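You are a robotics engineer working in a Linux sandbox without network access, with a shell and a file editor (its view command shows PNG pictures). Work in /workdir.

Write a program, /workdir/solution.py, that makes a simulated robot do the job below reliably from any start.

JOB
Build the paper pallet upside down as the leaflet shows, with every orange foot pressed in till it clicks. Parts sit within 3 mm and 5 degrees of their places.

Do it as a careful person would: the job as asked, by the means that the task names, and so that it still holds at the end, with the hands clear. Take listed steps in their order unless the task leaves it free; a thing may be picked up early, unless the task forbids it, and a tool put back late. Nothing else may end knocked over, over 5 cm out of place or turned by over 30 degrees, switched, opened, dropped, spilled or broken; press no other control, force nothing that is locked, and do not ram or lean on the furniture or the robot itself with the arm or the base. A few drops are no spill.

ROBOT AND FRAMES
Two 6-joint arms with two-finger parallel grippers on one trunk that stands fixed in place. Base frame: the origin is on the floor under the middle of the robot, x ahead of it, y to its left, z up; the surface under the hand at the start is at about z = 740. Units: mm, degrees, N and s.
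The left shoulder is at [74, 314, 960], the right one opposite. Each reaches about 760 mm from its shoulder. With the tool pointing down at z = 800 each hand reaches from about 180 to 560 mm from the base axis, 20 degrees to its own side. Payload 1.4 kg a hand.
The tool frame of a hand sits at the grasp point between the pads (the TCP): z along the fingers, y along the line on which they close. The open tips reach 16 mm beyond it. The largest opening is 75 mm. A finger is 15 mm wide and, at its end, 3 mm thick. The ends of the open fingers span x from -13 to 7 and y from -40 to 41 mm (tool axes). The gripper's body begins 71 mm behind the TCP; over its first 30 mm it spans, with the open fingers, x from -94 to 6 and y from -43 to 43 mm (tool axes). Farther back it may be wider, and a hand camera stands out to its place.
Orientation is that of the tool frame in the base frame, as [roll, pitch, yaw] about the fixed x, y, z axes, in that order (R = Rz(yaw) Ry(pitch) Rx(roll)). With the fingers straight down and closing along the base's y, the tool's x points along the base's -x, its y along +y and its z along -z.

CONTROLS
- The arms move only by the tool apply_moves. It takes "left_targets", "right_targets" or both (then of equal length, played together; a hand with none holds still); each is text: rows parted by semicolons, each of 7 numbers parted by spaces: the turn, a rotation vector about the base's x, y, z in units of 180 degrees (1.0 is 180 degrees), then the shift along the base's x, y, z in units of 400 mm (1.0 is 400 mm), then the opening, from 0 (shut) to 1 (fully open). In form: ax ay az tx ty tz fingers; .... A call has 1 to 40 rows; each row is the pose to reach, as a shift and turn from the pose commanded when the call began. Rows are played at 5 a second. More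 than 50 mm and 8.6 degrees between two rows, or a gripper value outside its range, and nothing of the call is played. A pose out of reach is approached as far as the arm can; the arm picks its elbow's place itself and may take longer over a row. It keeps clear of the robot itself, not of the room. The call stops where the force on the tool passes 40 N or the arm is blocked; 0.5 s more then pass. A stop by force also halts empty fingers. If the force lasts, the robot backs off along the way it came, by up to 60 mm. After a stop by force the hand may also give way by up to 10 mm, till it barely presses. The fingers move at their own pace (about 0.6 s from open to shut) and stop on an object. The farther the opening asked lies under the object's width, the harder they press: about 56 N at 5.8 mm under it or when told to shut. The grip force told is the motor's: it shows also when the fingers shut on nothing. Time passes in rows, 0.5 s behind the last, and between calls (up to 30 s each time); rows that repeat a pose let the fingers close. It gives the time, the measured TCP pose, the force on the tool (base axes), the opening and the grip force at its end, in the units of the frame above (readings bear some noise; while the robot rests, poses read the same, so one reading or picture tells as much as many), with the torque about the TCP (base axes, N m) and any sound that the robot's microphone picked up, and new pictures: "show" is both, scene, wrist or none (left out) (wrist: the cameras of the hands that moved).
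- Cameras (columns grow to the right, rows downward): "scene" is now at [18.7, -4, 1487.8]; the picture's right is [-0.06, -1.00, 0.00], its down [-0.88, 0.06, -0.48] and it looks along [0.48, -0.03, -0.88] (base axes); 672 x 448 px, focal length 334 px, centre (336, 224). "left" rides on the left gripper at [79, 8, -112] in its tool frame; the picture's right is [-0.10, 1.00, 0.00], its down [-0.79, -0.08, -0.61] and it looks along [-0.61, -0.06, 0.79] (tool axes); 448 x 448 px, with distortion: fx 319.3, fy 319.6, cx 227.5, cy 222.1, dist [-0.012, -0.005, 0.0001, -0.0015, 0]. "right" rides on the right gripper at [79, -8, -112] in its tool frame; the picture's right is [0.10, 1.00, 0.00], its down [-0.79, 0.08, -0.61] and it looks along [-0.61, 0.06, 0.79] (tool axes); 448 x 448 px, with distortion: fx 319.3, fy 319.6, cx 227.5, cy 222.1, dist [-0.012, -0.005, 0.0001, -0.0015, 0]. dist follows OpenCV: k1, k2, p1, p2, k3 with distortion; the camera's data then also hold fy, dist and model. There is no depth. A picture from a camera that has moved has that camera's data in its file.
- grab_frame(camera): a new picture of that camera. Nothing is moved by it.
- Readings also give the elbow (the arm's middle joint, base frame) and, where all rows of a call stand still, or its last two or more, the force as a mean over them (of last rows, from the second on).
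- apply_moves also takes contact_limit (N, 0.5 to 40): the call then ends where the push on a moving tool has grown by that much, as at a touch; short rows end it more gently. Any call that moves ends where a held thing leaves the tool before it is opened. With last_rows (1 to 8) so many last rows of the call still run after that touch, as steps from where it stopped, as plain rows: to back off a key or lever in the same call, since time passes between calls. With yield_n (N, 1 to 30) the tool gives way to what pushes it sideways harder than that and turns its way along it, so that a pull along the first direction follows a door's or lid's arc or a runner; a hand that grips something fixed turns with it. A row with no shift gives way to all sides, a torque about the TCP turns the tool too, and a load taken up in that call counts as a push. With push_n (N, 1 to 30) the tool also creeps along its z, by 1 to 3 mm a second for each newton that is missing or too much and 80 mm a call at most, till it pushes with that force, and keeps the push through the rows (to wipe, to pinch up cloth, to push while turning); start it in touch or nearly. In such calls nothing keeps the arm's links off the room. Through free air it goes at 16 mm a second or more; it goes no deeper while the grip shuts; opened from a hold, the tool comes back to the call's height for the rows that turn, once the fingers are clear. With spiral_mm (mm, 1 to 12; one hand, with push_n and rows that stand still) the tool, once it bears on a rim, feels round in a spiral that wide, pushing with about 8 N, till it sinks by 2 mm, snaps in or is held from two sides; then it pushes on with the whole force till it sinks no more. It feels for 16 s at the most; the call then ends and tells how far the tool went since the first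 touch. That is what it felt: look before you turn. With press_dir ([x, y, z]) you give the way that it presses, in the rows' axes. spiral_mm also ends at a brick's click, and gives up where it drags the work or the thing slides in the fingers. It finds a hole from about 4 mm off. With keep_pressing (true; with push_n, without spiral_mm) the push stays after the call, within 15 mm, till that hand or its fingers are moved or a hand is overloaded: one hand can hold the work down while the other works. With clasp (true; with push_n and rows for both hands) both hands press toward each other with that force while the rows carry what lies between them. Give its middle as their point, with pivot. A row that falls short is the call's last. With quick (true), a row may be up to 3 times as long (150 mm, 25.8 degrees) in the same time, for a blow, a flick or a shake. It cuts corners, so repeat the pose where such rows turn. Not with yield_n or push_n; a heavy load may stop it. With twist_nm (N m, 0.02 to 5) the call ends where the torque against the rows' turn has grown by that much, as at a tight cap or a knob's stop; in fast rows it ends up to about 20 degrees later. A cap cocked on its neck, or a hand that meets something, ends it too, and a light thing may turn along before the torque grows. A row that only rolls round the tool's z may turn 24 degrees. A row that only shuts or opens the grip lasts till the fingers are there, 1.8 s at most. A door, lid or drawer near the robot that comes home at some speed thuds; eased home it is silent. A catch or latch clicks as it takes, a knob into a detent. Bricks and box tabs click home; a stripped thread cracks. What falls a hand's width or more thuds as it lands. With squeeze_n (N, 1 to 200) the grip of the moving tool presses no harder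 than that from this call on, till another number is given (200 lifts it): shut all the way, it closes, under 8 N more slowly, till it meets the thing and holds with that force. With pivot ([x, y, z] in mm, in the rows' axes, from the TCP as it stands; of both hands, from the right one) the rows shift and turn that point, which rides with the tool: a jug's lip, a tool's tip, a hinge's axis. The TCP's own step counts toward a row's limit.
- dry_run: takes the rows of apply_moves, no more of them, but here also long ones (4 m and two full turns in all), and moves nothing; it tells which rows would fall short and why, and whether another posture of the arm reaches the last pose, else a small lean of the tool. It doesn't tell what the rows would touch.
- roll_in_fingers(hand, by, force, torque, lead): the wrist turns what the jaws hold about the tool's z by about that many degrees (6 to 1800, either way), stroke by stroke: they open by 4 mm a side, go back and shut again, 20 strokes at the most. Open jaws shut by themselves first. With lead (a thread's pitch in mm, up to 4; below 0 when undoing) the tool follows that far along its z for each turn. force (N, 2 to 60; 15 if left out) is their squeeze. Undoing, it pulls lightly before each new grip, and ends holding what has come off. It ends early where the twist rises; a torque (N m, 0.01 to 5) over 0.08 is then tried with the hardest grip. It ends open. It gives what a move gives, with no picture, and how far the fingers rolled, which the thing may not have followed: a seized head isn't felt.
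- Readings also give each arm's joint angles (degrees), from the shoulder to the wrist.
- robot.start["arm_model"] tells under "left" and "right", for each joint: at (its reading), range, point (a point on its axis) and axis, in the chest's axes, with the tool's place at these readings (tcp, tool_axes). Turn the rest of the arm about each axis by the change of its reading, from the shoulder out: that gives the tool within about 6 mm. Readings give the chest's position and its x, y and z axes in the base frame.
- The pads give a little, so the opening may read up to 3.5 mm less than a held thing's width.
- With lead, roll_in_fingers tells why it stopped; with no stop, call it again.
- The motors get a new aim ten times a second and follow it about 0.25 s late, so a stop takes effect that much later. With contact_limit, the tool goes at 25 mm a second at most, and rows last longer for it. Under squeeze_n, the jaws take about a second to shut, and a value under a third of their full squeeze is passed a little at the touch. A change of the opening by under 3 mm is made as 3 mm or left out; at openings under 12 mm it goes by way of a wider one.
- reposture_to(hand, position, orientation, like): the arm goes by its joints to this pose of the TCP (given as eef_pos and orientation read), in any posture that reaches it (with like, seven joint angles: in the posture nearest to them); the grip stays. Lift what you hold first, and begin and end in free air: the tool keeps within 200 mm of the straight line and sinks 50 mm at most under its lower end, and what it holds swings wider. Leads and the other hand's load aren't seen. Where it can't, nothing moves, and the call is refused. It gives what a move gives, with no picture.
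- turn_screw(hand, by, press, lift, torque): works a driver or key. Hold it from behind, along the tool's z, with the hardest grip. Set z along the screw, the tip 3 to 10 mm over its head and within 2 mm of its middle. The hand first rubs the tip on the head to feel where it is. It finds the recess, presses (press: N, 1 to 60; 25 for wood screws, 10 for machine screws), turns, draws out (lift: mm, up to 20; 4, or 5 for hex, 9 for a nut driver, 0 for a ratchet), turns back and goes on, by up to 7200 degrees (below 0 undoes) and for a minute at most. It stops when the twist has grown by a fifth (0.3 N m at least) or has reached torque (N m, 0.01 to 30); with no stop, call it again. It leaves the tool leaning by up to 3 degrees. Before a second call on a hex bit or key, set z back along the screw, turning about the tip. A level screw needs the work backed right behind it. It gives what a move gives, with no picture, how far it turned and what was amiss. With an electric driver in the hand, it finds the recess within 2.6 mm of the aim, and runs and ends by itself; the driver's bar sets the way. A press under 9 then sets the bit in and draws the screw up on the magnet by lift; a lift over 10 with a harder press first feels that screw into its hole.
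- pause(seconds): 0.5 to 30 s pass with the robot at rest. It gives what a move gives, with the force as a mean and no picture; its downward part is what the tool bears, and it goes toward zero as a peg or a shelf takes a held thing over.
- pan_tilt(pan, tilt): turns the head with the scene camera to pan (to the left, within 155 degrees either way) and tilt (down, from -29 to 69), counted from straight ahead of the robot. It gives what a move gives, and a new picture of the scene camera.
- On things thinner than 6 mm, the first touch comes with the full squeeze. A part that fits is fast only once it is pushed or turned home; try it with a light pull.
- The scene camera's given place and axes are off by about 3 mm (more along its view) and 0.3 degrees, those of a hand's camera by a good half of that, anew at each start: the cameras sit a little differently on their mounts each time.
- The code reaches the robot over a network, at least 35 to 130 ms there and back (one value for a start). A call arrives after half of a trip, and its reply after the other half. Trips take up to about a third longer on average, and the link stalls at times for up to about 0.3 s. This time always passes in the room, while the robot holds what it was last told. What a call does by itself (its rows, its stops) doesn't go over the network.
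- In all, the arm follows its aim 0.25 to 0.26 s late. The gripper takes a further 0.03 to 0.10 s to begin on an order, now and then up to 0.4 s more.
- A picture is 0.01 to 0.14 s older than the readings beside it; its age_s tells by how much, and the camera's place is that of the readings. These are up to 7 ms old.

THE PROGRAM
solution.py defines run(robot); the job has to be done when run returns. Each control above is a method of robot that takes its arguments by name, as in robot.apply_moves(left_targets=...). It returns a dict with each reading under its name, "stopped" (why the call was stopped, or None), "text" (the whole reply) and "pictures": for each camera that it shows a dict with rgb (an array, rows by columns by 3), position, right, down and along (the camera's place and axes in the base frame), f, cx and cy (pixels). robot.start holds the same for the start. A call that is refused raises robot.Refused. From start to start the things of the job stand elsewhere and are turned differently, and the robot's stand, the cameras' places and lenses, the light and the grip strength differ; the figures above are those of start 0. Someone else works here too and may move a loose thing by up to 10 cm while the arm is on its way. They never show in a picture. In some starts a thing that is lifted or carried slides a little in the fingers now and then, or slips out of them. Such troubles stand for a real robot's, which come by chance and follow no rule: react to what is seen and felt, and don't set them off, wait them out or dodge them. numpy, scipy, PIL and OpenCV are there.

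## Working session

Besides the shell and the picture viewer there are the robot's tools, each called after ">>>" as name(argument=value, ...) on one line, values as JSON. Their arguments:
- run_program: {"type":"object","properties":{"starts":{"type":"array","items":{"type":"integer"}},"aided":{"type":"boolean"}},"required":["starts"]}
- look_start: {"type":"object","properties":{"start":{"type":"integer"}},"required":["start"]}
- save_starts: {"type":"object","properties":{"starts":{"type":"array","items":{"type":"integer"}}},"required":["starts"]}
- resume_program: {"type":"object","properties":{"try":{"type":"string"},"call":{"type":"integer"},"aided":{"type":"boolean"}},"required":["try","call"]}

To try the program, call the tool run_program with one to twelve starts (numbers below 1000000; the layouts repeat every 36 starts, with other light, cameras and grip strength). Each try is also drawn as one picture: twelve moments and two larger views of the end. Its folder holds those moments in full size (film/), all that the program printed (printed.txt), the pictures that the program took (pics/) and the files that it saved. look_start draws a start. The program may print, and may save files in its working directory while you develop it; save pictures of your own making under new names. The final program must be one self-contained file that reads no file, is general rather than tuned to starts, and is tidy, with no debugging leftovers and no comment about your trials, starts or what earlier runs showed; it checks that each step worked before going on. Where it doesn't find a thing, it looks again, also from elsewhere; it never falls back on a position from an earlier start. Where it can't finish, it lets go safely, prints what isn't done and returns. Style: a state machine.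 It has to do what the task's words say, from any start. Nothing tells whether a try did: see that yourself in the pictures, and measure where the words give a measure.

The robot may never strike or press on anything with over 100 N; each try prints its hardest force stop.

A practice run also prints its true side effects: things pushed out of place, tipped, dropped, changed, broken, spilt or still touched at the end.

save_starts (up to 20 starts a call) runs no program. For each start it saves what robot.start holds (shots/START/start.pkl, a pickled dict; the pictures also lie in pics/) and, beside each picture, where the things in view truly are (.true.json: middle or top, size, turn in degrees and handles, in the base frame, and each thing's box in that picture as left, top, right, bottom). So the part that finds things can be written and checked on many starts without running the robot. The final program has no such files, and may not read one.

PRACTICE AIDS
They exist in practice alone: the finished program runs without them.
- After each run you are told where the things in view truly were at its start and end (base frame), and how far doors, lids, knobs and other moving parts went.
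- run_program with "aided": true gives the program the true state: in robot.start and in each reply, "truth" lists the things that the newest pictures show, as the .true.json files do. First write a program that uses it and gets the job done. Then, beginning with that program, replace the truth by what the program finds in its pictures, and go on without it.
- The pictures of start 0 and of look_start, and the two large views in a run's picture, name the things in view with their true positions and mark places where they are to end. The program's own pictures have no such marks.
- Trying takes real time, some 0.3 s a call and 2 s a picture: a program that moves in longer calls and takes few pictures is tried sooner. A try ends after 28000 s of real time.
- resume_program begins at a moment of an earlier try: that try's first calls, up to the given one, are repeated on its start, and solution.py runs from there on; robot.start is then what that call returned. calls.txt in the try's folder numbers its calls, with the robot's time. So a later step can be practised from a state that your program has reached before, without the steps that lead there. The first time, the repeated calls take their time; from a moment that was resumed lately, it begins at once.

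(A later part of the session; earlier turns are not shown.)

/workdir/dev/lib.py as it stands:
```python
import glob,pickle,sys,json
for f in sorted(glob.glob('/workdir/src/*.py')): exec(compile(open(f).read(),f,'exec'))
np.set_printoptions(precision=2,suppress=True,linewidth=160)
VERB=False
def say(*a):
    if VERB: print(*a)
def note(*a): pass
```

```bash
cd /workdir && cat src/i_hand.py
```

```text
# -------------------------------------------------------------------- hand

PARKED = np.array([-75.0, 0, 95, 85, 90, -30])
SQUEEZE = 25.0
CARRY_HEIGHT = TABLE + 165  # A runner that tips in the fingers still passes over the cores.
WIDE = (10, 6, 4, 3, 2, 2)
SWEEP = [(330, 0, 0), (480, 40, 15), (590, 150, 35), (600, 380, 35), (500, 580, 25), (420, 300, 5), (270, 560, 0), (250, 250, -10)]


class Entry:
    """How a kind of part goes in: tipped about its end, so that one edge catches, then slid home and set upright."""

    def __init__(self, end, lean, start, finish, within):
        self.end, self.lean, self.start, self.finish, self.within = pose(end * UP), lean, start, finish, within

    def pose(self, level, way, along, height, lean=1.0):
        """The pose of the part's end: so far along the way, with its lowest edge so high."""
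        edge = CORE_RADIUS * math.sin(math.radians(lean * self.lean)) * np.linalg.norm(way)
        return nudged(level @ self.end, np.r_[along * way + (height + edge) * UP, lean * self.lean * np.cross(UP, way)])


ENTRIES = {"core": Entry(-CORE_HALF, 12, -2.5, 1.5, 2.2), "runner": Entry(-RUNNER_HALF[2], 8, 1.2, -1.0, 1.2),
           "foot": Entry(-FOOT_HALF, 0, 0, 0, 1.4)}


class Hand(Arm):
    """An arm with its camera and the part that it holds."""

    def __init__(self, link, side, world):
        super().__init__(link, side)
        self.world = world
        self.held = self.hold = self.sight = None

    @property
    def obstacles(self):
        return [thing for thing in self.world.things if thing is not self.held] + ROBOT_BODY

    def view(self):
        """A picture from the hand with the gripper masked, and the camera's pose on the tool."""
        view, tool = self.link.view(self.side), self.tool
        mount = inverse(self.read_pose()) @ view.camera
        view.camera = tool @ mount
        finger = [(x, y, z) for z, back, front, inner, outer in finger_rows(self.width)
                  for x in (back, front + 1) for y in (inner - 2, outer + 2)]
        finger += [(x, self.width / 2 + y, FINGER_END + 2) for x in (-7, 7) for y in (-2, 5)]
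        body = [(x, y, z) for x in (-96, 8) for y in (-62, 62) for z in (-62, -90)]
        for solid in (finger, np.array(finger) * [1, -1, 1], body):
            paint(view.free, view.pixels(carry(tool, solid)), 0)
        return view, mount

    def follow_held(self, view):
        """Fits the held part's pose between the fingers, then masks it."""
        part, tool = self.held, self.tool
        axes = np.kron(np.eye(2), tool[:3, :3].T)
        spreads = ([1.5, 2, 1.5, 0.7, 1.5, 0.7], [10 if part.kind == "runner" else 6, 2, 6, 3, 10, 3])
        part.at = tool @ self.hold
        best_fit(view, part, [Freedom([part], tool[:3, 3], axes * np.c_[spread]) for spread in spreads], self.world.things)
        self.hold = inverse(tool) @ part.at
        view.free[widened(view.covered_by(part), 2) > 0] = 0

    def fit_surroundings(self, view, loaded):
        """Fits the camera and the things near it, leaving out parts that don't match; also tells if most did."""
        world, tool = self.world, self.tool
        doubt = self.calibration.doubt(self.q, self.way) + loaded * np.diag([1.5, 1.5, 2.5, 0.3, 0.3, 0.3]) ** 2
        camera = Freedom(None, tool[:3, 3], np.linalg.cholesky(doubt).T)
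        parts = [part for part in world.parts if part is not self.held and np.linalg.norm(part.place - tool[:3, 3]) < 300]
        screens = [thing for thing in world.things if thing is not self.held and thing not in [world.deck] + parts]
        expected = 0
        for attempt in range(3):
            riders = [part for part in parts if part in world.seated()]
            freedoms = [Freedom.level([world.deck] + riders, 2, 0.5)] * world.jolted
            freedoms += [Freedom.level([part], *((0.7, 0.3) if part in riders else (3, 3))) for part in parts]
            fit = Fit(view, [world.deck] + parts, [camera] + freedoms, screens)
            (fit.search() if np.trace(doubt[:3, :3]) > 60 else fit).refine(WIDE)
            expected = max(expected, fit.shown.sum())
            wrong = [part for part, shown in zip(parts, fit.shown[1:]) if shown > 3 and fit.count(part) < 0.55 * shown]
            if not wrong or attempt == 2:
                break
            fit.undo()
            parts, screens = [part for part in parts if part not in wrong], screens + wrong
        return fit, not fit.contradicts(world.deck) and (expected < 25 or fit.matched.sum() > 0.35 * expected)

    def look(self, loaded=False):
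        """Learns from a picture where the tool and the things round it truly are; looks twice if it makes no sense."""
        world, deck_before, trust = self.world, self.world.deck.at, self.calibration.P.copy()
        for last in (False, True):
            view, mount = self.view()
            if self.held:
                self.follow_held(view)
            fit, plausible = self.fit_surroundings(view, loaded)
            note("look", view, fit)  #DEV
            say("   look" + " IMPLAUSIBLE" * (not plausible), " ".join("%s%d/%d" % (p.kind[0], m, s) for p, m, s in zip(fit.parts, fit.matched, fit.shown) if s), twist_between(self.tool, view.camera @ inverse(mount)))  #DEV
            if plausible or last:
                break
            fit.undo()
            self.calibration.distrust()
            self.link.call("pause", seconds=0.5)
        vague = last and fit.matched.sum() < 50
        if vague or fit.contradicts(world.deck):
            fit.undo()
            self.calibration.P = trust
        if fit.contradicts(world.deck):
            raise Mishap("the deck is not where it was")
        seen, self.sight = view.camera @ inverse(mount), fit
        for part in world.seated():
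            if part not in fit.parts:
                part.at = world.deck.at @ inverse(deck_before) @ part.at
        if not loaded and not vague:
            self.calibration.learn(self.q, self.way, seen, fit.covariance(fit.freedoms[0]))
        if self.held:
            self.held.at = seen @ self.hold

    def match(self, part):
        """The share of a part's edges that the last picture bears out."""
        guess, others = Part(part.kind, part.at), [thing for thing in self.world.things if thing is not part]
        return Fit(self.sight.view, [guess], [Freedom.level([guess], 1.5, 1.5)], others).refine((4, 3, 2)).share(guess)

    def inspect(self, part):
        """Fits a part to the last picture, allowing that it is raised or tilted; tells whether it is there."""
        tilt, slot = 2 if part.kind == "runner" else 6, self.world.slot_at(part)
        best = (0.0, part.at)
        for at in [part.at] + ([nearest_pose(part, at) for at in slot.guesses()] if slot else []):
            part.at = at
            freedoms = [Freedom.level([part], 1.5, 0.7, 0.5), Freedom.level([part], 3, 2, 4, tilt),
                        Freedom.level([part], 7, 4, 5, 2 * tilt)]
            share = best_fit(self.sight.view, part, freedoms[part.kind == "runner":], self.world.things)
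            best = (share, part.at) if share > best[0] + 0.07 else best
            if best[0] > 0.75:
                break
        part.at = best[1]
        return best[0] > (0.8 if slot and slot.kind == "core" and slot.shows(self.sight.view) else 0.6)

    def inspect_propped(self, part):
        """Tries whether a part lies on or against others; tells whether it was found so."""
        best = (0.6, None)
        for at in part.propped():
            guess = Part(part.kind, at)
            fit = Fit(self.sight.view, [guess], [Freedom.level([guess], 5, 4, 7, 8)],
                      [thing for thing in self.world.things if thing is not part]).refine(WIDE)
            if fit.count(guess) > 25 and guess.bottom > TABLE - 6:
                best = max(best, (fit.share(guess), guess.at), key=lambda match: match[0])
        say("   propped", best[0], best[1] is not None and twist_between(part.at, best[1]))  #DEV
        if best[1] is not None:
            part.at, part.seen_from = best[1], None
        return best[1] is not None

    def find(self, part):
        """Makes sure where a loose part lies; one that is not there is forgotten."""
        self.look()
        world, slot = self.world, self.world.slot_at(part)
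        if not slot:
            if part in self.sight.parts and self.sight.share(part) > 0.7:
                return
            others = [thing for thing in world.things if thing is not part]
            survey = Survey(self.sight.view, world.outline)
            found, quality = survey.likeliest(part.kind, survey.evidence(part.kind, others), world.ground(part.place), others)
            say("   refound", quality, found and (found.place, found.axis))  #DEV
            if quality > 0.72:
                part.at = nearest_pose(part, found.at)
                return
        if not self.inspect(part) and not self.inspect_propped(part):
            world.forget(part)
            world.doubted.append(part.place)
            if slot:
                slot.seen_empty = True
            raise Mishap("a %s is not where it was" % part.kind)

    def sweep(self):
        """Looks over this side of the table from above for the missing parts, till one is found."""
        world, known = self.world, len(self.world.parts)
        for x, y, lean in SWEEP:
            place = np.array([x, y * SIDES[self.side], TABLE + 200])
            tool = pose(place, rot_z(heading(place - arm_base(self.side))) @ rot_y(-lean) @ DOWN)
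            if len(world.parts) == known and np.isfinite(reach_costs(self, tool[None], self.opening, self.obstacles)[0]):
                self.travel(tool)
                self.look()
                world.seek_parts(Survey(self.sight.view, world.outline))
        self.park()

    def travel(self, goal):
        """Goes to a tool pose by the lowest way that keeps clear of all things."""
        balls = hand_balls(self.side, max(self.width, self.opening))
        if self.held:
            load = part_balls(self.held)
            balls = np.vstack([balls, np.c_[carry(self.hold, load[:, :3]), load[:, 3]]])
        start, ways = self.tool, []
        lowest = CARRY_HEIGHT if self.held and self.held.kind == "runner" else min(start[2, 3], goal[2, 3])
        for level in lowest + np.arange(0, 301, 30):
            first, last = (raised(end, max(0.0, level - end[2, 3])) for end in (start, goal))
            rise, sink = self.line(start, first, 25), self.line(last, goal, 20)
            over = self.calibration.joints(last)
            path = np.clip([self.q] + rise + list(np.linspace(rise[-1], over, 24)) + sink, JOINT_LOW + 2, JOINT_HIGH - 2)
            tools = np.array([self.calibration.tool(q) for q in path])
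            gaps = clearance(tools, balls, self.obstacles)
            run = np.r_[0, np.cumsum(np.linalg.norm(np.diff(tools[:, :3, 3], axis=0), axis=1))]
            wanted = np.minimum(22, np.minimum(gaps[0] + 0.15 * run, gaps[-1] + 0.15 * (run[-1] - run)))
            ways.append(((gaps - wanted).min(), np.vstack([path[1:len(rise) + 3], path[[-len(sink) - 1]], path[-len(sink) - 1:]])))
            if ways[-1][0] > -2:
                break
        lack, path = max(ways, key=lambda way: way[0])
        if lack < -2: say("   tight way", round(lack, 1))  #DEV
        if lack < -18:
            raise Mishap("the %s arm finds no clear way" % self.side)
        self.follow(path, rest=2)

    def park(self):
        if np.abs(self.q - PARKED).max() > 5:
            self.travel(self.calibration.tool(PARKED))
        if self.held:
            self.held.at = self.tool @ self.hold

    def approach(self, goal, within):
        """Goes in to a pose, and once more with most of its miss taken off if it comes to rest too far from it."""
        start = self.tool
        self.glide(goal, 6, free=False)
        miss = goal[:3, 3] - self.tool[:3, 3]
        say("   approach", miss)  #DEV
        if np.linalg.norm(miss) > within:
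            self.glide(nudged(goal, 0.6 * twist_between(goal, start)), 8, free=False)
            self.glide(shifted(goal, np.clip(0.65 * miss, -6, 6)), 6, free=False)
            say("   again", goal[:3, 3] - self.tool[:3, 3])  #DEV

    def take(self, transfer):
        """Grips and lifts the part that has just been found."""
        part, grasp = transfer.part, transfer.grasp
        grip = inverse(transfer.origin) @ transfer.take
        goal, change = part.at @ grip, twist_between(transfer.origin, part.at)
        gap = clearance(np.array([goal, backed_off(goal, 0.35)]), hand_balls(self.side, self.opening), self.obstacles).min()
        say("   found", change, "gap", round(gap, 1))  #DEV
        if np.linalg.norm(change[:3]) > 20 or np.linalg.norm(change[3:]) > 15 or gap < -3:
            raise Mishap("a %s lies otherwise than planned" % part.kind)
        before = self.match(part)
        self.glide(backed_off(goal, 0.35))
        self.look()
        if self.match(part) < 0.7 * before:
            raise Mishap("a %s is gone from before the fingers" % part.kind)
        self.approach(part.at @ grip, 3.0)
        self.grip(0, 6, squeeze_n=SQUEEZE)
        say("   gripped", self.width)  #DEV
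        if not grasp.width - 7 < self.width < grasp.width + 5 + abs(grasp.skew) / 3:
            self.let_go(grasp.opening)
            raise Mishap("the fingers missed a %s" % part.kind)
        self.held, self.hold = part, inverse(self.tool) @ part.at
        self.hold = nudged(self.hold, np.r_[0, -self.hold[1, 3], 0, 0, 0, 0] * (not grasp.skew))
        self.glide(raised(self.tool, 70))
        self.look()

    def let_go(self, opening):
        self.held = None
        self.grip(opening)
        self.glide(backed_off(self.tool))

    def set_down(self, goal, put, opening):
        """Puts the held part down on a level surface, much as planned."""
        part = self.held
        self.travel(raised(put, 45))
        self.look()
        rest = Part(part.kind, put @ self.hold)
        if abs(goal[2, 2]) > 0.9:
            rest.at = nearest_pose(rest, goal)
        floor = Part(part.kind, goal).bottom
        rest.at = raised(rest.at, floor - rest.bottom)
        for sink in (3, 8):
            self.glide(raised(rest.at, -sink) @ inverse(self.hold), 5, free=False)
            self.look(loaded=True)
            say("   down", twist_between(rest.at, part.at), round(part.bottom - floor, 1))  #DEV
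            if part.bottom < floor + 2:
                break
        part.at = part.at_rest(floor)
        self.let_go(opening)

    def way_in(self, slot):
        """The direction in which the held part can best be tipped over its slot; zero if in none."""
        level, entry = nearest_pose(self.held, slot.aim), ENTRIES[slot.kind]
        ways = [sense * level[:3, 1] for sense in (-1, 1)] if slot.kind == "runner" else SPINS[::2, :3, 0]
        tools = np.array([entry.pose(level, way, 0, 0) for way in ways]) @ inverse(self.hold @ entry.end)
        costs = reach_costs(self, tools, self.width, self.obstacles)
        return ways[costs.argmin()] if entry.lean and np.isfinite(costs.min()) else np.zeros(3)

    def seat(self, slot, put):
        """Brings the held part into its slot, trying again with each miss taken off; tells whether it is in."""
        part, entry, touch = self.held, ENTRIES[slot.kind], FIRST_TOUCH[slot.kind]
        self.travel(raised(put, touch + 45))
        self.look()
        way, offset, misses, tries = self.way_in(slot), np.zeros(6), 0, 0
        say("   way", way, way @ self.tool[:3, :3])  #DEV
        for attempt in range(20):
            level = slot.trial(part, tries)
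            command = nudged(entry.pose(level, way, entry.start, touch + 4), offset) @ inverse(self.hold @ entry.end)
            joints = self.calibration.joints(command)
            self.descend(command, 16)
            self.look()
            level, grip = slot.trial(part, tries), inverse(self.hold @ entry.end)
            miss = twist_between(entry.pose(level, way, entry.start, touch + 4), part.at @ entry.end)
            error = twist_between(self.calibration.tool(joints) @ inverse(grip), part.at @ entry.end)
            offset += (-error - offset) * (0.7 if attempt else 1) * [1, 1, 1, 0, 0, slot.kind == "runner"]
            off = np.linalg.norm(miss[:2]) + HOLE_OUT * abs(math.radians(miss[5])) * (slot.kind == "runner")
            say("   hover", attempt, "miss", miss, "error", error, self.force)  #DEV
            compare(self, part)  #DEV
            if error[2] > 10:
                return False
            misses += 1
            if off > entry.within * (0.8 + 0.2 * misses):
                continue
            depth = touch - 12 if slot.kind == "foot" else -3
            steps = [(entry.start, depth, 1), (entry.finish, depth, 1), (0, depth, 0)] if way.any() else [(0, depth, 0)]
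            poses = [self.tool] + [entry.pose(level, way, *step) @ grip for step in steps]
            poses[1] = shifted(poses[1], miss[:3] * [1, 1, 0])
            self.follow([q for a, b in zip(poses, poses[1:]) for q in self.line(a, b, 3.5)], free=False)
            self.world.jolted, misses, tries = True, 0, tries + 1
            self.look(loaded=True)
            say("   peck", attempt, twist_between(nearest_pose(part, slot.aim), part.at), slot.heights(part), self.force)  #DEV
            compare(self, part)  #DEV
            if slot.heights(part).max() < touch - (3.5 if slot.kind == "runner" else 6):
                if slot.kind == "foot":
                    self.glide(raised(poses[-1], -depth), 6, free=False)
                return True
            if tries > 6:
                break
        return False

    def press(self, slot, tool):
        """Presses a foot with the shut fingers, harder and harder till it clicks; tells whether it did."""
        touch = inverse(slot.part.at) @ tool
        self.opening = 0
        self.travel(backed_off(tool, 0.6))
        self.look()
        tool = slot.part.at @ touch
        self.glide(raised(tool, 22))
        self.approach(raised(tool, 7), 3.5)
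        self.glide(raised(self.tool, -10), 3, free=False)
        light, clicks = self.aim, self.link.clicks
        with suppress(Mishap):  # The arm stops by itself where it can press no harder.
            for force in range(12, 37, 2 + 2 * slot.presses):
                self.play([light + self.bearing(force)] * 2)
                say("   force", force, self.force)  #DEV
                if self.link.clicks > clicks or np.linalg.norm(self.force) > 34:
                    break
            self.play([light] * 2)
        self.glide(backed_off(tool, 0.6))
        return self.link.clicks > clicks

    def rake(self, transfer):
        """Strokes the part that has just been found toward the robot."""
        moved = transfer.part.place - transfer.origin[:3, 3]
        if np.linalg.norm(moved) > 20:
            raise Mishap("a %s lies otherwise than planned" % transfer.part.kind)
        self.glide(raised(shifted(transfer.take, moved), 25))
        self.look()
        moved = transfer.part.place - transfer.origin[:3, 3]
        self.glide(raised(shifted(transfer.take, moved), -3), 4, free=False)
        say("   hooked", transfer.take[:3, 3] + moved - self.tool[:3, 3], self.force)  #DEV
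        self.link.view(self.side)  #DEV
        self.glide(shifted(transfer.put, moved), 4, free=False)
        say("   raked", transfer.put[:3, 3] + moved - self.tool[:3, 3], self.force)  #DEV
        self.link.view(self.side)  #DEV
        self.glide(raised(self.tool, 70))

    def pull(self, transfer):
        """Draws the deck along with the shut fingers in one of its holes, making up for what the wrist yields."""
        self.opening = 0
        self.travel(raised(transfer.take, 70))
        self.look()
        self.glide(raised(transfer.take, 35))
        self.approach(raised(transfer.take, 20), 3.0)
        self.glide(transfer.take, 5, free=False)
        way = unit((transfer.put - transfer.take)[:3, 3])
        goal, extra = shifted(transfer.put, (RECESS_RADIUS - 5) * way), 0.0
        for _ in range(3):
            self.glide(shifted(goal, extra * way), 4, free=False)
            short = (goal - self.tool)[:3, 3] @ way
            say("   pulled", short, goal[:3, 3] - self.tool[:3, 3], self.force)  #DEV
            if short < 4:
                break
            extra = min(extra + short, 30)
        self.glide(shifted(self.tool, -8 * way), 4, free=False)
        self.glide(raised(self.tool, 80))
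```

```bash
cd /workdir && cat src/j_job.py && cat dev/build.py dev/harness.py dev/rp.py dev/r5.py dev/r9.py dev/s5.py
```

```text
# --------------------------------------------------------------------- job

MOST_TRANSFERS, MOST_MISHAPS, MOST_SEARCHES, MOST_PULLS, MOST_PRESSES = 80, 30, 4, 4, 4
HEAD_POSES = [dict(pan=0, tilt=58), dict(pan=-20, tilt=52), dict(pan=20, tilt=52)]


class Job:
    """The state machine: each state does one step, checks it, and gives the next state."""

    def __init__(self, robot):
        self.troubles = (Mishap, robot.Refused)
        self.link, self.world = Link(robot), World()
        self.hands = [Hand(self.link, side, self.world) for side in SIDES]
        self.planner = Planner(self.hands, self.world)
        self.transfer = self.failed = None
        self.uncalibrated = list(self.hands)
        self.transfers = self.mishaps = self.searches = self.pulls = 0

    def run(self):
        state = self.prepare
        while state:
            say("==", state.__name__)  #DEV
            checkpoint(self, state)  #DEV
            try:
                state = state()
            except self.troubles as trouble:
                print("Trouble:", trouble)
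                say("TROUBLE", trouble)  #DEV
                self.failed, self.mishaps = state, self.mishaps + 1
                spare = MOST_MISHAPS - self.mishaps
                state = self.recover if spare > 0 else self.give_up if spare > -3 else self.report

    def prepare(self):
        for hand in self.hands:
            hand.follow([PARKED], rest=2)
        self.link.call("pan_tilt", **HEAD_POSES[0])
        return self.survey

    def survey(self):
        """With both arms out of the way, sees where everything lies."""
        for hand in self.hands:
            hand.park()
        if not self.world.update(self.link.view("scene"), [hand.held for hand in self.hands]):
            self.link.call("pan_tilt", **HEAD_POSES[(self.mishaps + 1) % len(HEAD_POSES)])
            raise Mishap("the deck is not to be seen")
        compare_world(self.world)  #DEV
        if any(hand.held for hand in self.hands):
            return self.set_aside
        return self.calibrate if self.uncalibrated else self.plan

    def search(self):
        """Looks again from elsewhere for the parts that are missing or seem out of reach."""
        world = self.world
        self.searches += 1
        for part in world.loose():
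            world.forget(part)
        del world.doubted[::2]
        for slot in world.slots:
            slot.seen_empty = False
        for head in HEAD_POSES[::-1]:
            self.link.call("pan_tilt", **head)
            world.update(self.link.view("scene"), [])
        for hand in self.hands:
            if any(map(world.missing, STEPS)):
                hand.sweep()
        return self.plan

    def calibrate(self):
        """Learns from pictures of the deck where each hand truly is."""
        while self.uncalibrated:
            hand = self.uncalibrated[-1]
            side, hand.calibration = SIDES[hand.side], Calibration(hand.side)
            for x, y, z, yaw, pitch in ((-100, 80, 220, -20, 0), (-50, 150, 190, -70, 10), (-40, 60, 150, 10, 0)):
                hand.travel(pose(self.world.deck.place + [x, side * y, z], rot_z(side * yaw) @ rot_y(pitch) @ DOWN))
                hand.look()
            hand.park()
            self.uncalibrated.pop()
        return self.plan

    def plan(self):
        slots = [slot for slot in self.world.slots if slot.part is None]
        if not slots or self.transfers >= MOST_TRANSFERS:
            return self.press
        if self.pulls < MOST_PULLS:
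            self.transfer = self.planner.deck_pull()
            self.pulls += 1 if self.transfer else MOST_PULLS
            if self.transfer:
                say("PULL", self.transfer.arm.side, self.transfer.take[:3, 3], self.transfer.goal[:3, 3] - self.world.deck.place, round(self.transfer.cost, 1))  #DEV
                return self.pull_deck
        self.transfers += 1
        self.transfer = t = self.planner.next_transfer([slot for slot in slots if slot.kind == slots[0].kind])
        if t: say("PLAN", t.part.kind, t.arm.side, t.part.place, "->", t.goal[:3, 3], "slot" if t.slot else "", "a%d l%d s%d k%d" % (t.grasp.along, t.grasp.lean, t.grasp.short, t.grasp.skew), round(t.cost, 1))  #DEV
        return self.sight if self.transfer else self.search if self.searches < MOST_SEARCHES else self.press

    def pull_deck(self):
        self.transfer.arm.pull(self.transfer)
        return self.survey

    def sight(self):
        """Looks at the part from close by; one that already sits in a slot stays there."""
        hand, part = self.transfer.arm, self.transfer.part
        part.failures += 1
        hand.opening = self.transfer.grasp.opening
        hand.travel(backed_off(self.transfer.take))
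        hand.find(part)
        slot = self.world.slot_at(part)
        if slot and slot.holds(part):
            slot.fill(part)
            return self.survey
        return self.rake if self.transfer.grasp is STROKE else self.take

    def rake(self):
        self.transfer.arm.rake(self.transfer)
        return self.survey

    def take(self):
        self.transfer.arm.take(self.transfer)
        return self.seat if self.transfer.slot else self.set_down

    def set_down(self):
        transfer = self.transfer
        transfer.arm.set_down(transfer.goal, transfer.put, transfer.grasp.opening)
        transfer.part.failures -= 1
        if transfer.grasp not in GRASPS[transfer.part.kind]:
            self.planner.fetched.append(transfer.part)
        return self.survey

    def seat(self):
        hand, slot, part = self.transfer.arm, self.transfer.slot, self.transfer.part
        slot.seen_empty = False
        if not hand.seat(slot, self.transfer.put):
            raise Mishap("a %s does not go in" % part.kind)
        part.at = slot.settled(part)
        hand.let_go(self.transfer.grasp.opening)
        return self.check

    def check(self):
        """Sees whether the part that was let go sits in its slot."""
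        hand, slot, part = self.transfer.arm, self.transfer.slot, self.transfer.part
        hand.look()
        if not hand.inspect(part):
            self.world.forget(part)
            raise Mishap("a %s is not where it was let go" % part.kind)
        compare(hand, part)  #DEV
        if not slot.holds(part):
            raise Mishap("a %s does not sit in its place" % part.kind)
        slot.fill(part)
        return self.survey

    def press(self):
        """Presses each foot, and again while a click is lacking: a foot may have clicked as it was put in."""
        feet = [slot for slot in self.world.slots if slot.kind == "foot" and slot.part]
        most = MOST_PRESSES if self.link.clicks < len(feet) else 1
        slots = [slot for slot in feet if not slot.clicked and slot.presses < most]
        if not slots:
            return self.finish
        slot = min(slots, key=lambda slot: (slot.presses, -slot.at[1, 3]))
        slot.presses += 1
        choice = self.planner.press(slot)
        if choice:
            hand, tool = choice
            for other in self.hands:
                if other is not hand:
                    other.park()
            slot.clicked = hand.press(slot, tool)
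            say("PRESSED", slot.at[:3, 3], slot.clicked, self.link.sounds)  #DEV
        return self.press

    def recover(self):
        """Lifts the hands clear, forgets a part that has left the fingers, and shuns the pose that failed."""
        if self.failed in (self.sight, self.take, self.rake):
            self.transfer.arm.failed_poses.append(self.transfer.take)
        elif self.failed in (self.set_down, self.seat, self.check):
            self.transfer.arm.failed_poses.append(self.transfer.put)
        for hand in self.hands:
            if hand.held and hand.width < self.transfer.grasp.width - 9:
                self.world.forget(hand.held)
                hand.held = None
            if np.abs(hand.q - PARKED).max() > 5 and hand.tool[2, 3] < TABLE + 180:
                hand.glide(raised(hand.tool, 40))
        return self.set_aside if self.transfer and self.transfer.arm.held and self.failed != self.set_aside else self.survey

    def set_aside(self):
        """Frees a hand that still holds a part after a mishap."""
        hand, grasp = self.transfer.arm, self.transfer.grasp
        aside = self.planner.set_aside(hand, grasp)
        if aside:
            hand.set_down(aside.goal, aside.put, grasp.opening)
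        else:
            hand.set_down(self.transfer.origin, self.transfer.take, grasp.opening)
        return self.survey if self.mishaps < MOST_MISHAPS else self.press

    def give_up(self):
        """Puts down what is held, and presses the feet that are in."""
        return self.set_aside if any(hand.held for hand in self.hands) else self.press

    def finish(self):
        for hand in self.hands:
            hand.park()
        self.link.view("scene")  #DEV
        compare_world(self.world)  #DEV
        return self.report

    def report(self):
        slots = self.world.slots
        lacks = ["%d of the %s parts not in place" % (count, kind) for kind in STEPS
                 for count in [COUNTS[kind] - sum(slot.kind == kind and slot.part is not None for slot in slots)] if count]
        unclicked = COUNTS["foot"] - self.link.clicks
        lacks += ["%d feet not clicked in" % unclicked] * (unclicked > 0)
        print("Not done: " + ", ".join(lacks) if lacks else "The pallet is built, and all six feet clicked.")


def run(robot):
    Job(robot).run()
import glob,sys,re
src=''.join(open(f).read() for f in sorted(glob.glob('/workdir/src/*.py')))
if 'final' in sys.argv: src=''.join(l for l in src.splitlines(True) if '#DEV' not in l)
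else: src+=open('/workdir/dev/harness.py').read()+''.join(open(f).read() for f in sys.argv[1:])
compile(src,'solution.py','exec'); open('/workdir/solution.py','w').write(src); print(len(src.splitlines()),'lines')


import pickle as _pickle, time as _time, traceback as _tb
np.set_printoptions(precision=1, suppress=True, linewidth=200)
_LOG = open('log.txt', 'w'); _N = [0]; _NOTES = []; _TRUTH = [None]; _T0 = _time.time(); _CALLS = []; _CAM = [None]
def say(*a): print(_N[0], *a, file=_LOG, flush=True)
def logcall(name, arguments, reply):
    _N[0] += 1
    if name == 'grab_frame': _TRUTH[0] = reply.get('truth'); _CAM[0] = arguments['camera']
    extra = {k: v for k, v in reply.items() if not k.startswith(('left_', 'right_', 'chest', 'head ')) and 'allow' not in k and 'mean force' not in k
             and k not in ('text', 'time', 'pictures', 'truth', 'taken', 'stops so far') and not k.startswith('stopped in') and v}
    if extra: say('   CALL', name, {k: v for k, v in arguments.items() if 'targets' not in k}, extra)
    _CALLS.append((name, arguments, {k: v for k, v in reply.items() if k not in ('pictures', 'text')}))
def note(tag, view, fit):
    d = getattr(fit, 'debug', None)
    _NOTES.append(dict(n=_N[0], cam=_CAM[0], tag=tag, camera=view.camera.copy(), parts=[(p.kind, p.at.copy()) for p in fit.parts], free=np.packbits(view.free),
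                       px=None if d is None else view.pixels(d[0]).astype(np.float32), found=None if d is None else d[4], off=None if d is None else d[5].astype(np.float32)))
_TDECK = [None]
def _to_mine(world):
    for t in _TRUTH[0] or []:
        if t['name'] == 'pallet deck': _TDECK[0] = t
    t = _TDECK[0]
    return np.zeros(3) if t is None else np.r_[world.deck.place[:2] - t['centre'][:2], 0]
def _near(part, shift):
    ts = [t for t in _TRUTH[0] or [] if t['name'] == 'pallet ' + part.kind]
    return min(ts, key=lambda t: np.linalg.norm(part.place - shift - t['centre'])) if ts else None
def compare(hand, part):
    shift = _to_mine(hand.world); t = _near(part, shift)
    if t: say('      truth', t['centre'], 'tilt', t['tilt'], 'mine-truth', part.place - shift - t['centre'], 'my tilt %.1f' % angle_between(part.axis, UP), 'deck', _TDECK[0]['centre'][:2], _TDECK[0]['yaw'])
def compare_world(world):
    if not _TRUTH[0]: return
    shift = _to_mine(world); bad = []
    for p in world.parts:
        t = _near(p, shift)
        if t is None or np.linalg.norm(p.place - shift - t['centre']) > 6: bad.append((p.kind, p.place.round().tolist(), t and (t['centre'], t['tilt'])))
    say('   world', _TDECK[0]['centre'], _TDECK[0]['yaw'], shift[:2], 'missing', [world.missing(k) for k in STEPS], 'bad', bad)
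import sys as _sys, types as _types, os as _os
_mod = _sys.modules['sol'] = _types.ModuleType('sol'); _STATES = {}; _own = Part.__module__
for _k, _v in list(globals().items()):
    if isinstance(_v, type) and _v.__module__ == _own: _v.__module__ = 'sol'; setattr(_mod, _k, _v)
RESUME = None
def checkpoint(job, state):
    if state.__name__ not in ('plan', 'press'): return
    keep = job.link.robot, job.link.reply, job.troubles, [h.sight for h in job.hands]
    job.link.robot = job.link.reply = job.troubles = job.failed = None
    for h in job.hands: h.sight = None
    _STATES[_N[0]] = _pickle.dumps((state.__name__, job))
    job.link.robot, job.link.reply, job.troubles = keep[:3]
    for h, s in zip(job.hands, keep[3]): h.sight = s
def _patch(old, new):
    for k, v in vars(new).items(): vars(old).setdefault(k, v)
def resumed(robot):
    name, job = _pickle.loads(_pickle.load(open('/workdir/runs/%s/states.pkl' % RESUME[0], 'rb'))[RESUME[1]])
    fresh = Job(robot); job.link.robot, job.link.reply, job.troubles = robot, robot.start, fresh.troubles
    for o, n in [(job, fresh), (job.world, fresh.world), (job.planner, fresh.planner)] + list(zip(job.hands, fresh.hands)) + list(zip(job.world.slots, pallet_slots(job.world.deck))) + [(p, Part(p.kind, p.at)) for p in job.world.things if p.kind in SOLIDS]: _patch(o, n)
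    job.mishaps = 0; _TDECK[0] = dict(centre=job.world.deck.place.round().tolist(), yaw=0)
    def prepare():
        for hand in job.hands: hand.refresh(); hand.follow([hand.q], rest=1)
        return getattr(job, RESUME[2] if len(RESUME) > 2 else name)
    job.prepare = prepare; job.run()
MOST_MISHAPS = 12
_run = run
def run(robot):
    try: (resumed if RESUME else _run)(robot)
    except Exception: say(_tb.format_exc()); print(_tb.format_exc()[-600:])
    finally:
        _pickle.dump(_STATES, open('states.pkl', 'wb')); _pickle.dump((_NOTES, _CALLS), open('notes.pkl', 'wb')); print('calls', _N[0], 'robot s', [c[2]['time'] for c in _CALLS if 'time' in c[2]][-1], 'real s', round(_time.time() - _T0), 'cpu', round(_time.process_time()))
# replay from a checkpoint with recorded replies:  job=load(run,n); play(job,until)
exec(open('/workdir/dev/rv.py').read())
import types; _m=sys.modules['sol']=types.ModuleType('sol'); vars(_m).update({k:v for k,v in globals().items() if isinstance(v,type)})
def logcall(*a): pass
def checkpoint(*a): pass
def compare(*a): pass
def compare_world(*a): pass
class Done(BaseException): pass
class Robot:
    class Refused(Exception): pass
    def __init__(s,r,n):
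        s.r,s.n,s.until=r,n,n
        s.start=[c[2] for c in r.C[:n] if 'left_eef_pos' in c[2]][-1]
    def __getattr__(s,name):
        def call(**a):
            if s.n>=s.until: s.asked=(name,a); raise Done()
            c=s.r.C[s.n]; s.n+=1
            assert c[0]==name,(s.n,c[0],name)
            x=dict(c[2]); x.setdefault('stopped',None)
            if name=='grab_frame': x['pictures']={a['camera']:s.r.pic(s.n)}
            return x
        return call
def _patch(old,new):
    for k,v in vars(new).items(): vars(old).setdefault(k,v)
def load(run,n=None):
    r=Run(run); ST=pickle.load(open(run+'/states.pkl','rb')); n=max(k for k in ST if n is None or k<=n)
    name,job=pickle.loads(ST[n]); robot=Robot(r,n); fresh=Job(robot)
    job.link.robot,job.link.reply,job.troubles,job.first=robot,robot.start,fresh.troubles,name
    for o,f in [(job,fresh),(job.world,fresh.world),(job.planner,fresh.planner)]+list(zip(job.hands,fresh.hands))+list(zip(job.world.slots,pallet_slots(job.world.deck)))+[(p,Part(p.kind,p.at)) for p in job.world.things if p.kind in SOLIDS]: _patch(o,f)
    return job
def play(job,until):
    job.link.robot.until=until; job.prepare=lambda: getattr(job,job.first)
    try: job.run()
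    except Done: pass
exec(open('/workdir/dev/rp.py').read())
ims=[]
for run,n in (('runs/025_start50',274),('runs/025_start53',None)):
    r=Run(run); ST=pickle.load(open(run+'/states.pkl','rb'))
    if n is None: n=[k for k in sorted(ST) if k in r.F and 'scene' in r.F[k]][-1]
    job=load(run,n); W=job.world; v=View(r.pic(n)); v.camera=v.camera@W.scene_error
    print(n,W.missing('core'))
    S=Survey(v,W.outline); e=S.evidence('core',W.things)
    p=S.find('core',W.things); print(p and (p.place,p.axis),S.last)
    c=v.pixels(W.deck.place).astype(int); sl=np.s_[c[1]-75:c[1]+85,c[0]-100:c[0]+100]
    for pl in (e*.5+.5,(v.redness-np.median(v.redness[sl][60:100,80:120]))*4+.5,(v.warmth-np.median(v.warmth[sl][60:100,80:120]))*2+.5,(v.light-np.median(v.light[sl][60:100,80:120]))+.5):
        ims.append(cv2.resize((np.clip(pl[sl],0,1)*255).astype(np.uint8),None,fx=2.2,fy=2.2,interpolation=cv2.INTER_NEAREST))
    for t in r.C[n-1][2]['truth']:
        if t['name']=='pallet core' and t['tilt'] not in (0,180):
            pl=W.ground(np.array(t['centre']))
            print(t['centre'],t['tilt'],[(m.place,m.axis,round(c,2)) for m,c in S.matches('core',e,pl)],S.likeliest('core',e,pl,W.things)[1])
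sheet(ims,4)
exec(open('/workdir/dev/rp.py').read())
VERB=True
for run,n,m in (('runs/025_start50',201,224),('runs/025_start50',224,224),('runs/025_start50',252,274),('runs/025_start53',289,289),('runs/025_start53',198,234)):
    r=Run(run); job=load(run,n); W=job.world; print('---',run,n,m)
    if n!=m: 
        W0=job.world; v=View(r.pic(n)); v.camera=v.camera@W.scene_error; W.follow_seated(v)
    W.update(View(r.pic(m)),[])
    print('missing',[W.missing(k) for k in STEPS],'loose',[(p.kind,p.place.round(),round(angle_between(p.axis,UP))) for p in W.loose() if p.kind!='foot'])
    print('truth',[(t['centre'],t['tilt']) for t in r.C[m-1][2]['truth'] if t['name']=='pallet core' and t['tilt']%180])
# first surveys of all stored pictures against the truth
exec(open('/workdir/dev/rv.py').read())
D=pickle.load(open('data/scenes.pkl','rb')); pics=[(str(s),D[s]['pic'],D[s]['truth']) for s in sorted(D)]
for run in sorted(glob.glob('runs/0[2-9]*_*')):
    r=Run(run)
    if r.C[3][2].get('truth'): pics.append((run[5:],r.pic(4),r.C[3][2]['truth']))
for name,p,truth in pics[int(sys.argv[1])::2]:
    w=World(); w.update(View(p),[]); note=[]
    for t in truth:
        c=[q for q in w.things if q.kind==t['name'][7:]]; d=min([np.linalg.norm(q.place-t['centre']) for q in c] or [999])
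        if d>11: note.append('%s %s off %.0f'%(t['name'][7:],t['centre'],d))
    if note or any(map(w.missing,STEPS)): print(name,[w.missing(k) for k in STEPS],note)
```

```bash
cd /workdir && python dev/build.py && cat dev/rv.py dev/ed.py && python dev/r5.py
```

```text
2374 lines
exec(open('/workdir/dev/lib.py').read())
def note(*a): pass
class Run:
    def __init__(s,d):
        s.d=d; s.N,s.C=pickle.load(open(d+'/notes.pkl','rb'))
        files=sorted([f for f in glob.glob(d+'/pics/*.png') if '/000_' not in f],key=lambda f:int(f.split('/')[-1].split('_')[0]))
        s.F=dict(zip([k+1 for k,c in enumerate(s.C) if c[0] in('grab_frame','pan_tilt')],files))
    def pic(s,n):
        p=json.load(open(s.F[n][:-3]+'json')); p['rgb']=cv2.imread(s.F[n])[:,:,::-1]; return p
    def get(s,note):
        v=View(s.pic(note['n'])); v.camera=note['camera'].copy(); v.free=np.unpackbits(note['free'])[:v.free.size].reshape(v.free.shape).copy()
        return v,[Part(k,a.copy()) for k,a in note['parts']]
    def note(s,n,tag): return [x for x in s.N if x['n']==n and x['tag']==tag][-1]
def draw(v,fit,sc=2.0):
    im=np.clip(255*(v.rgb[:,:,::-1]/255)**.75,0,255).astype(np.uint8); im=cv2.resize(im,None,fx=sc,fy=sc,interpolation=cv2.INTER_CUBIC).copy()
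    if hasattr(fit,'debug'):
        for p,fo,o in zip(v.pixels(fit.debug[0]),fit.debug[4],fit.debug[5]):
            cv2.circle(im,tuple(np.round(((p+.5)*sc-.5)*8).astype(int).tolist()),8,(0,0,255) if not fo else (0,255,255) if abs(o)>1 else (0,255,0),-1,cv2.LINE_AA,3)
    return im
def sheet(ims,n=None):
    n=n or min(len(ims),int(1800/ims[0].shape[1])); ims=list(ims)
    while len(ims)%n: ims.append(ims[0]*0)
    cv2.imwrite('/workdir/dev/a.png',np.vstack([np.hstack(ims[i:i+n]) for i in range(0,len(ims),n)]))
def sub(p,old,new,n=1):
    p='/workdir/'+p; s=open(p).read(); assert old in s,(p,old); open(p,'w').write(s.replace(old,new,n))
def between(p,a,b,new):
    p='/workdir/'+p; s=open(p).read(); i=s.index(a); j=s.index(b,i) if b else len(s); open(p,'w').write(s[:i]+new+s[j:])
274 1
(array([ 354.7 , -213.39,  782.  ]), array([0.09, 1.  , 0.  ])) 0.5916469605530007
[353.0, -214.0, 784.0] 61 [(array([ 353.  , -212.04,  782.  ]), array([0.1 , 0.99, 0.  ]), np.float32(0.59)), (array([ 354.96, -212.04,  782.  ]), array([-0.1 ,  0.99,  0.  ]), np.float32(0.57)), (array([ 353.  , -212.04,  782.  ]), array([0.31, 0.95, 0.  ]), np.float32(0.57))] 0.5825859816635354
[586.0, -236.0, 784.0] 13 [(array([ 587.96, -234.04,  782.  ]), array([-0.98,  0.21,  0.  ]), np.float32(-0.2)), (array([ 582.08, -230.12,  790.  ]), array([0., 0., 1.]), np.float32(-0.11)), (array([ 591.88, -243.84,  782.  ]), array([0.98, 0.21, 0.  ]), np.float32(-0.24))] 0.0
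[565.0, -39.0, 781.0] 90 [(array([563.04, -39.  , 782.  ]), array([-0.1 ,  0.99,  0.  ]), np.float32(0.04)), (array([561.08, -39.  , 782.  ]), array([0.1 , 0.99, 0.  ]), np.float32(0.05)), (array([566.96, -42.92, 782.  ]), array([-0.31,  0.95,  0.  ]), np.float32(0.03))] 0.0
289 1
None 0.52
[545.0, 147.0, 781.0] 90 [(array([546.96, 143.08, 782.  ]), array([1., 0., 0.]), np.float32(0.28)), (array([537.16, 145.04, 790.  ]), array([0., 0., 1.]), np.float32(0.35)), (array([546.96, 143.08, 782.  ]), array([-0.98,  0.21,  0.  ]), np.float32(0.26))] 0.3862841800239103
```

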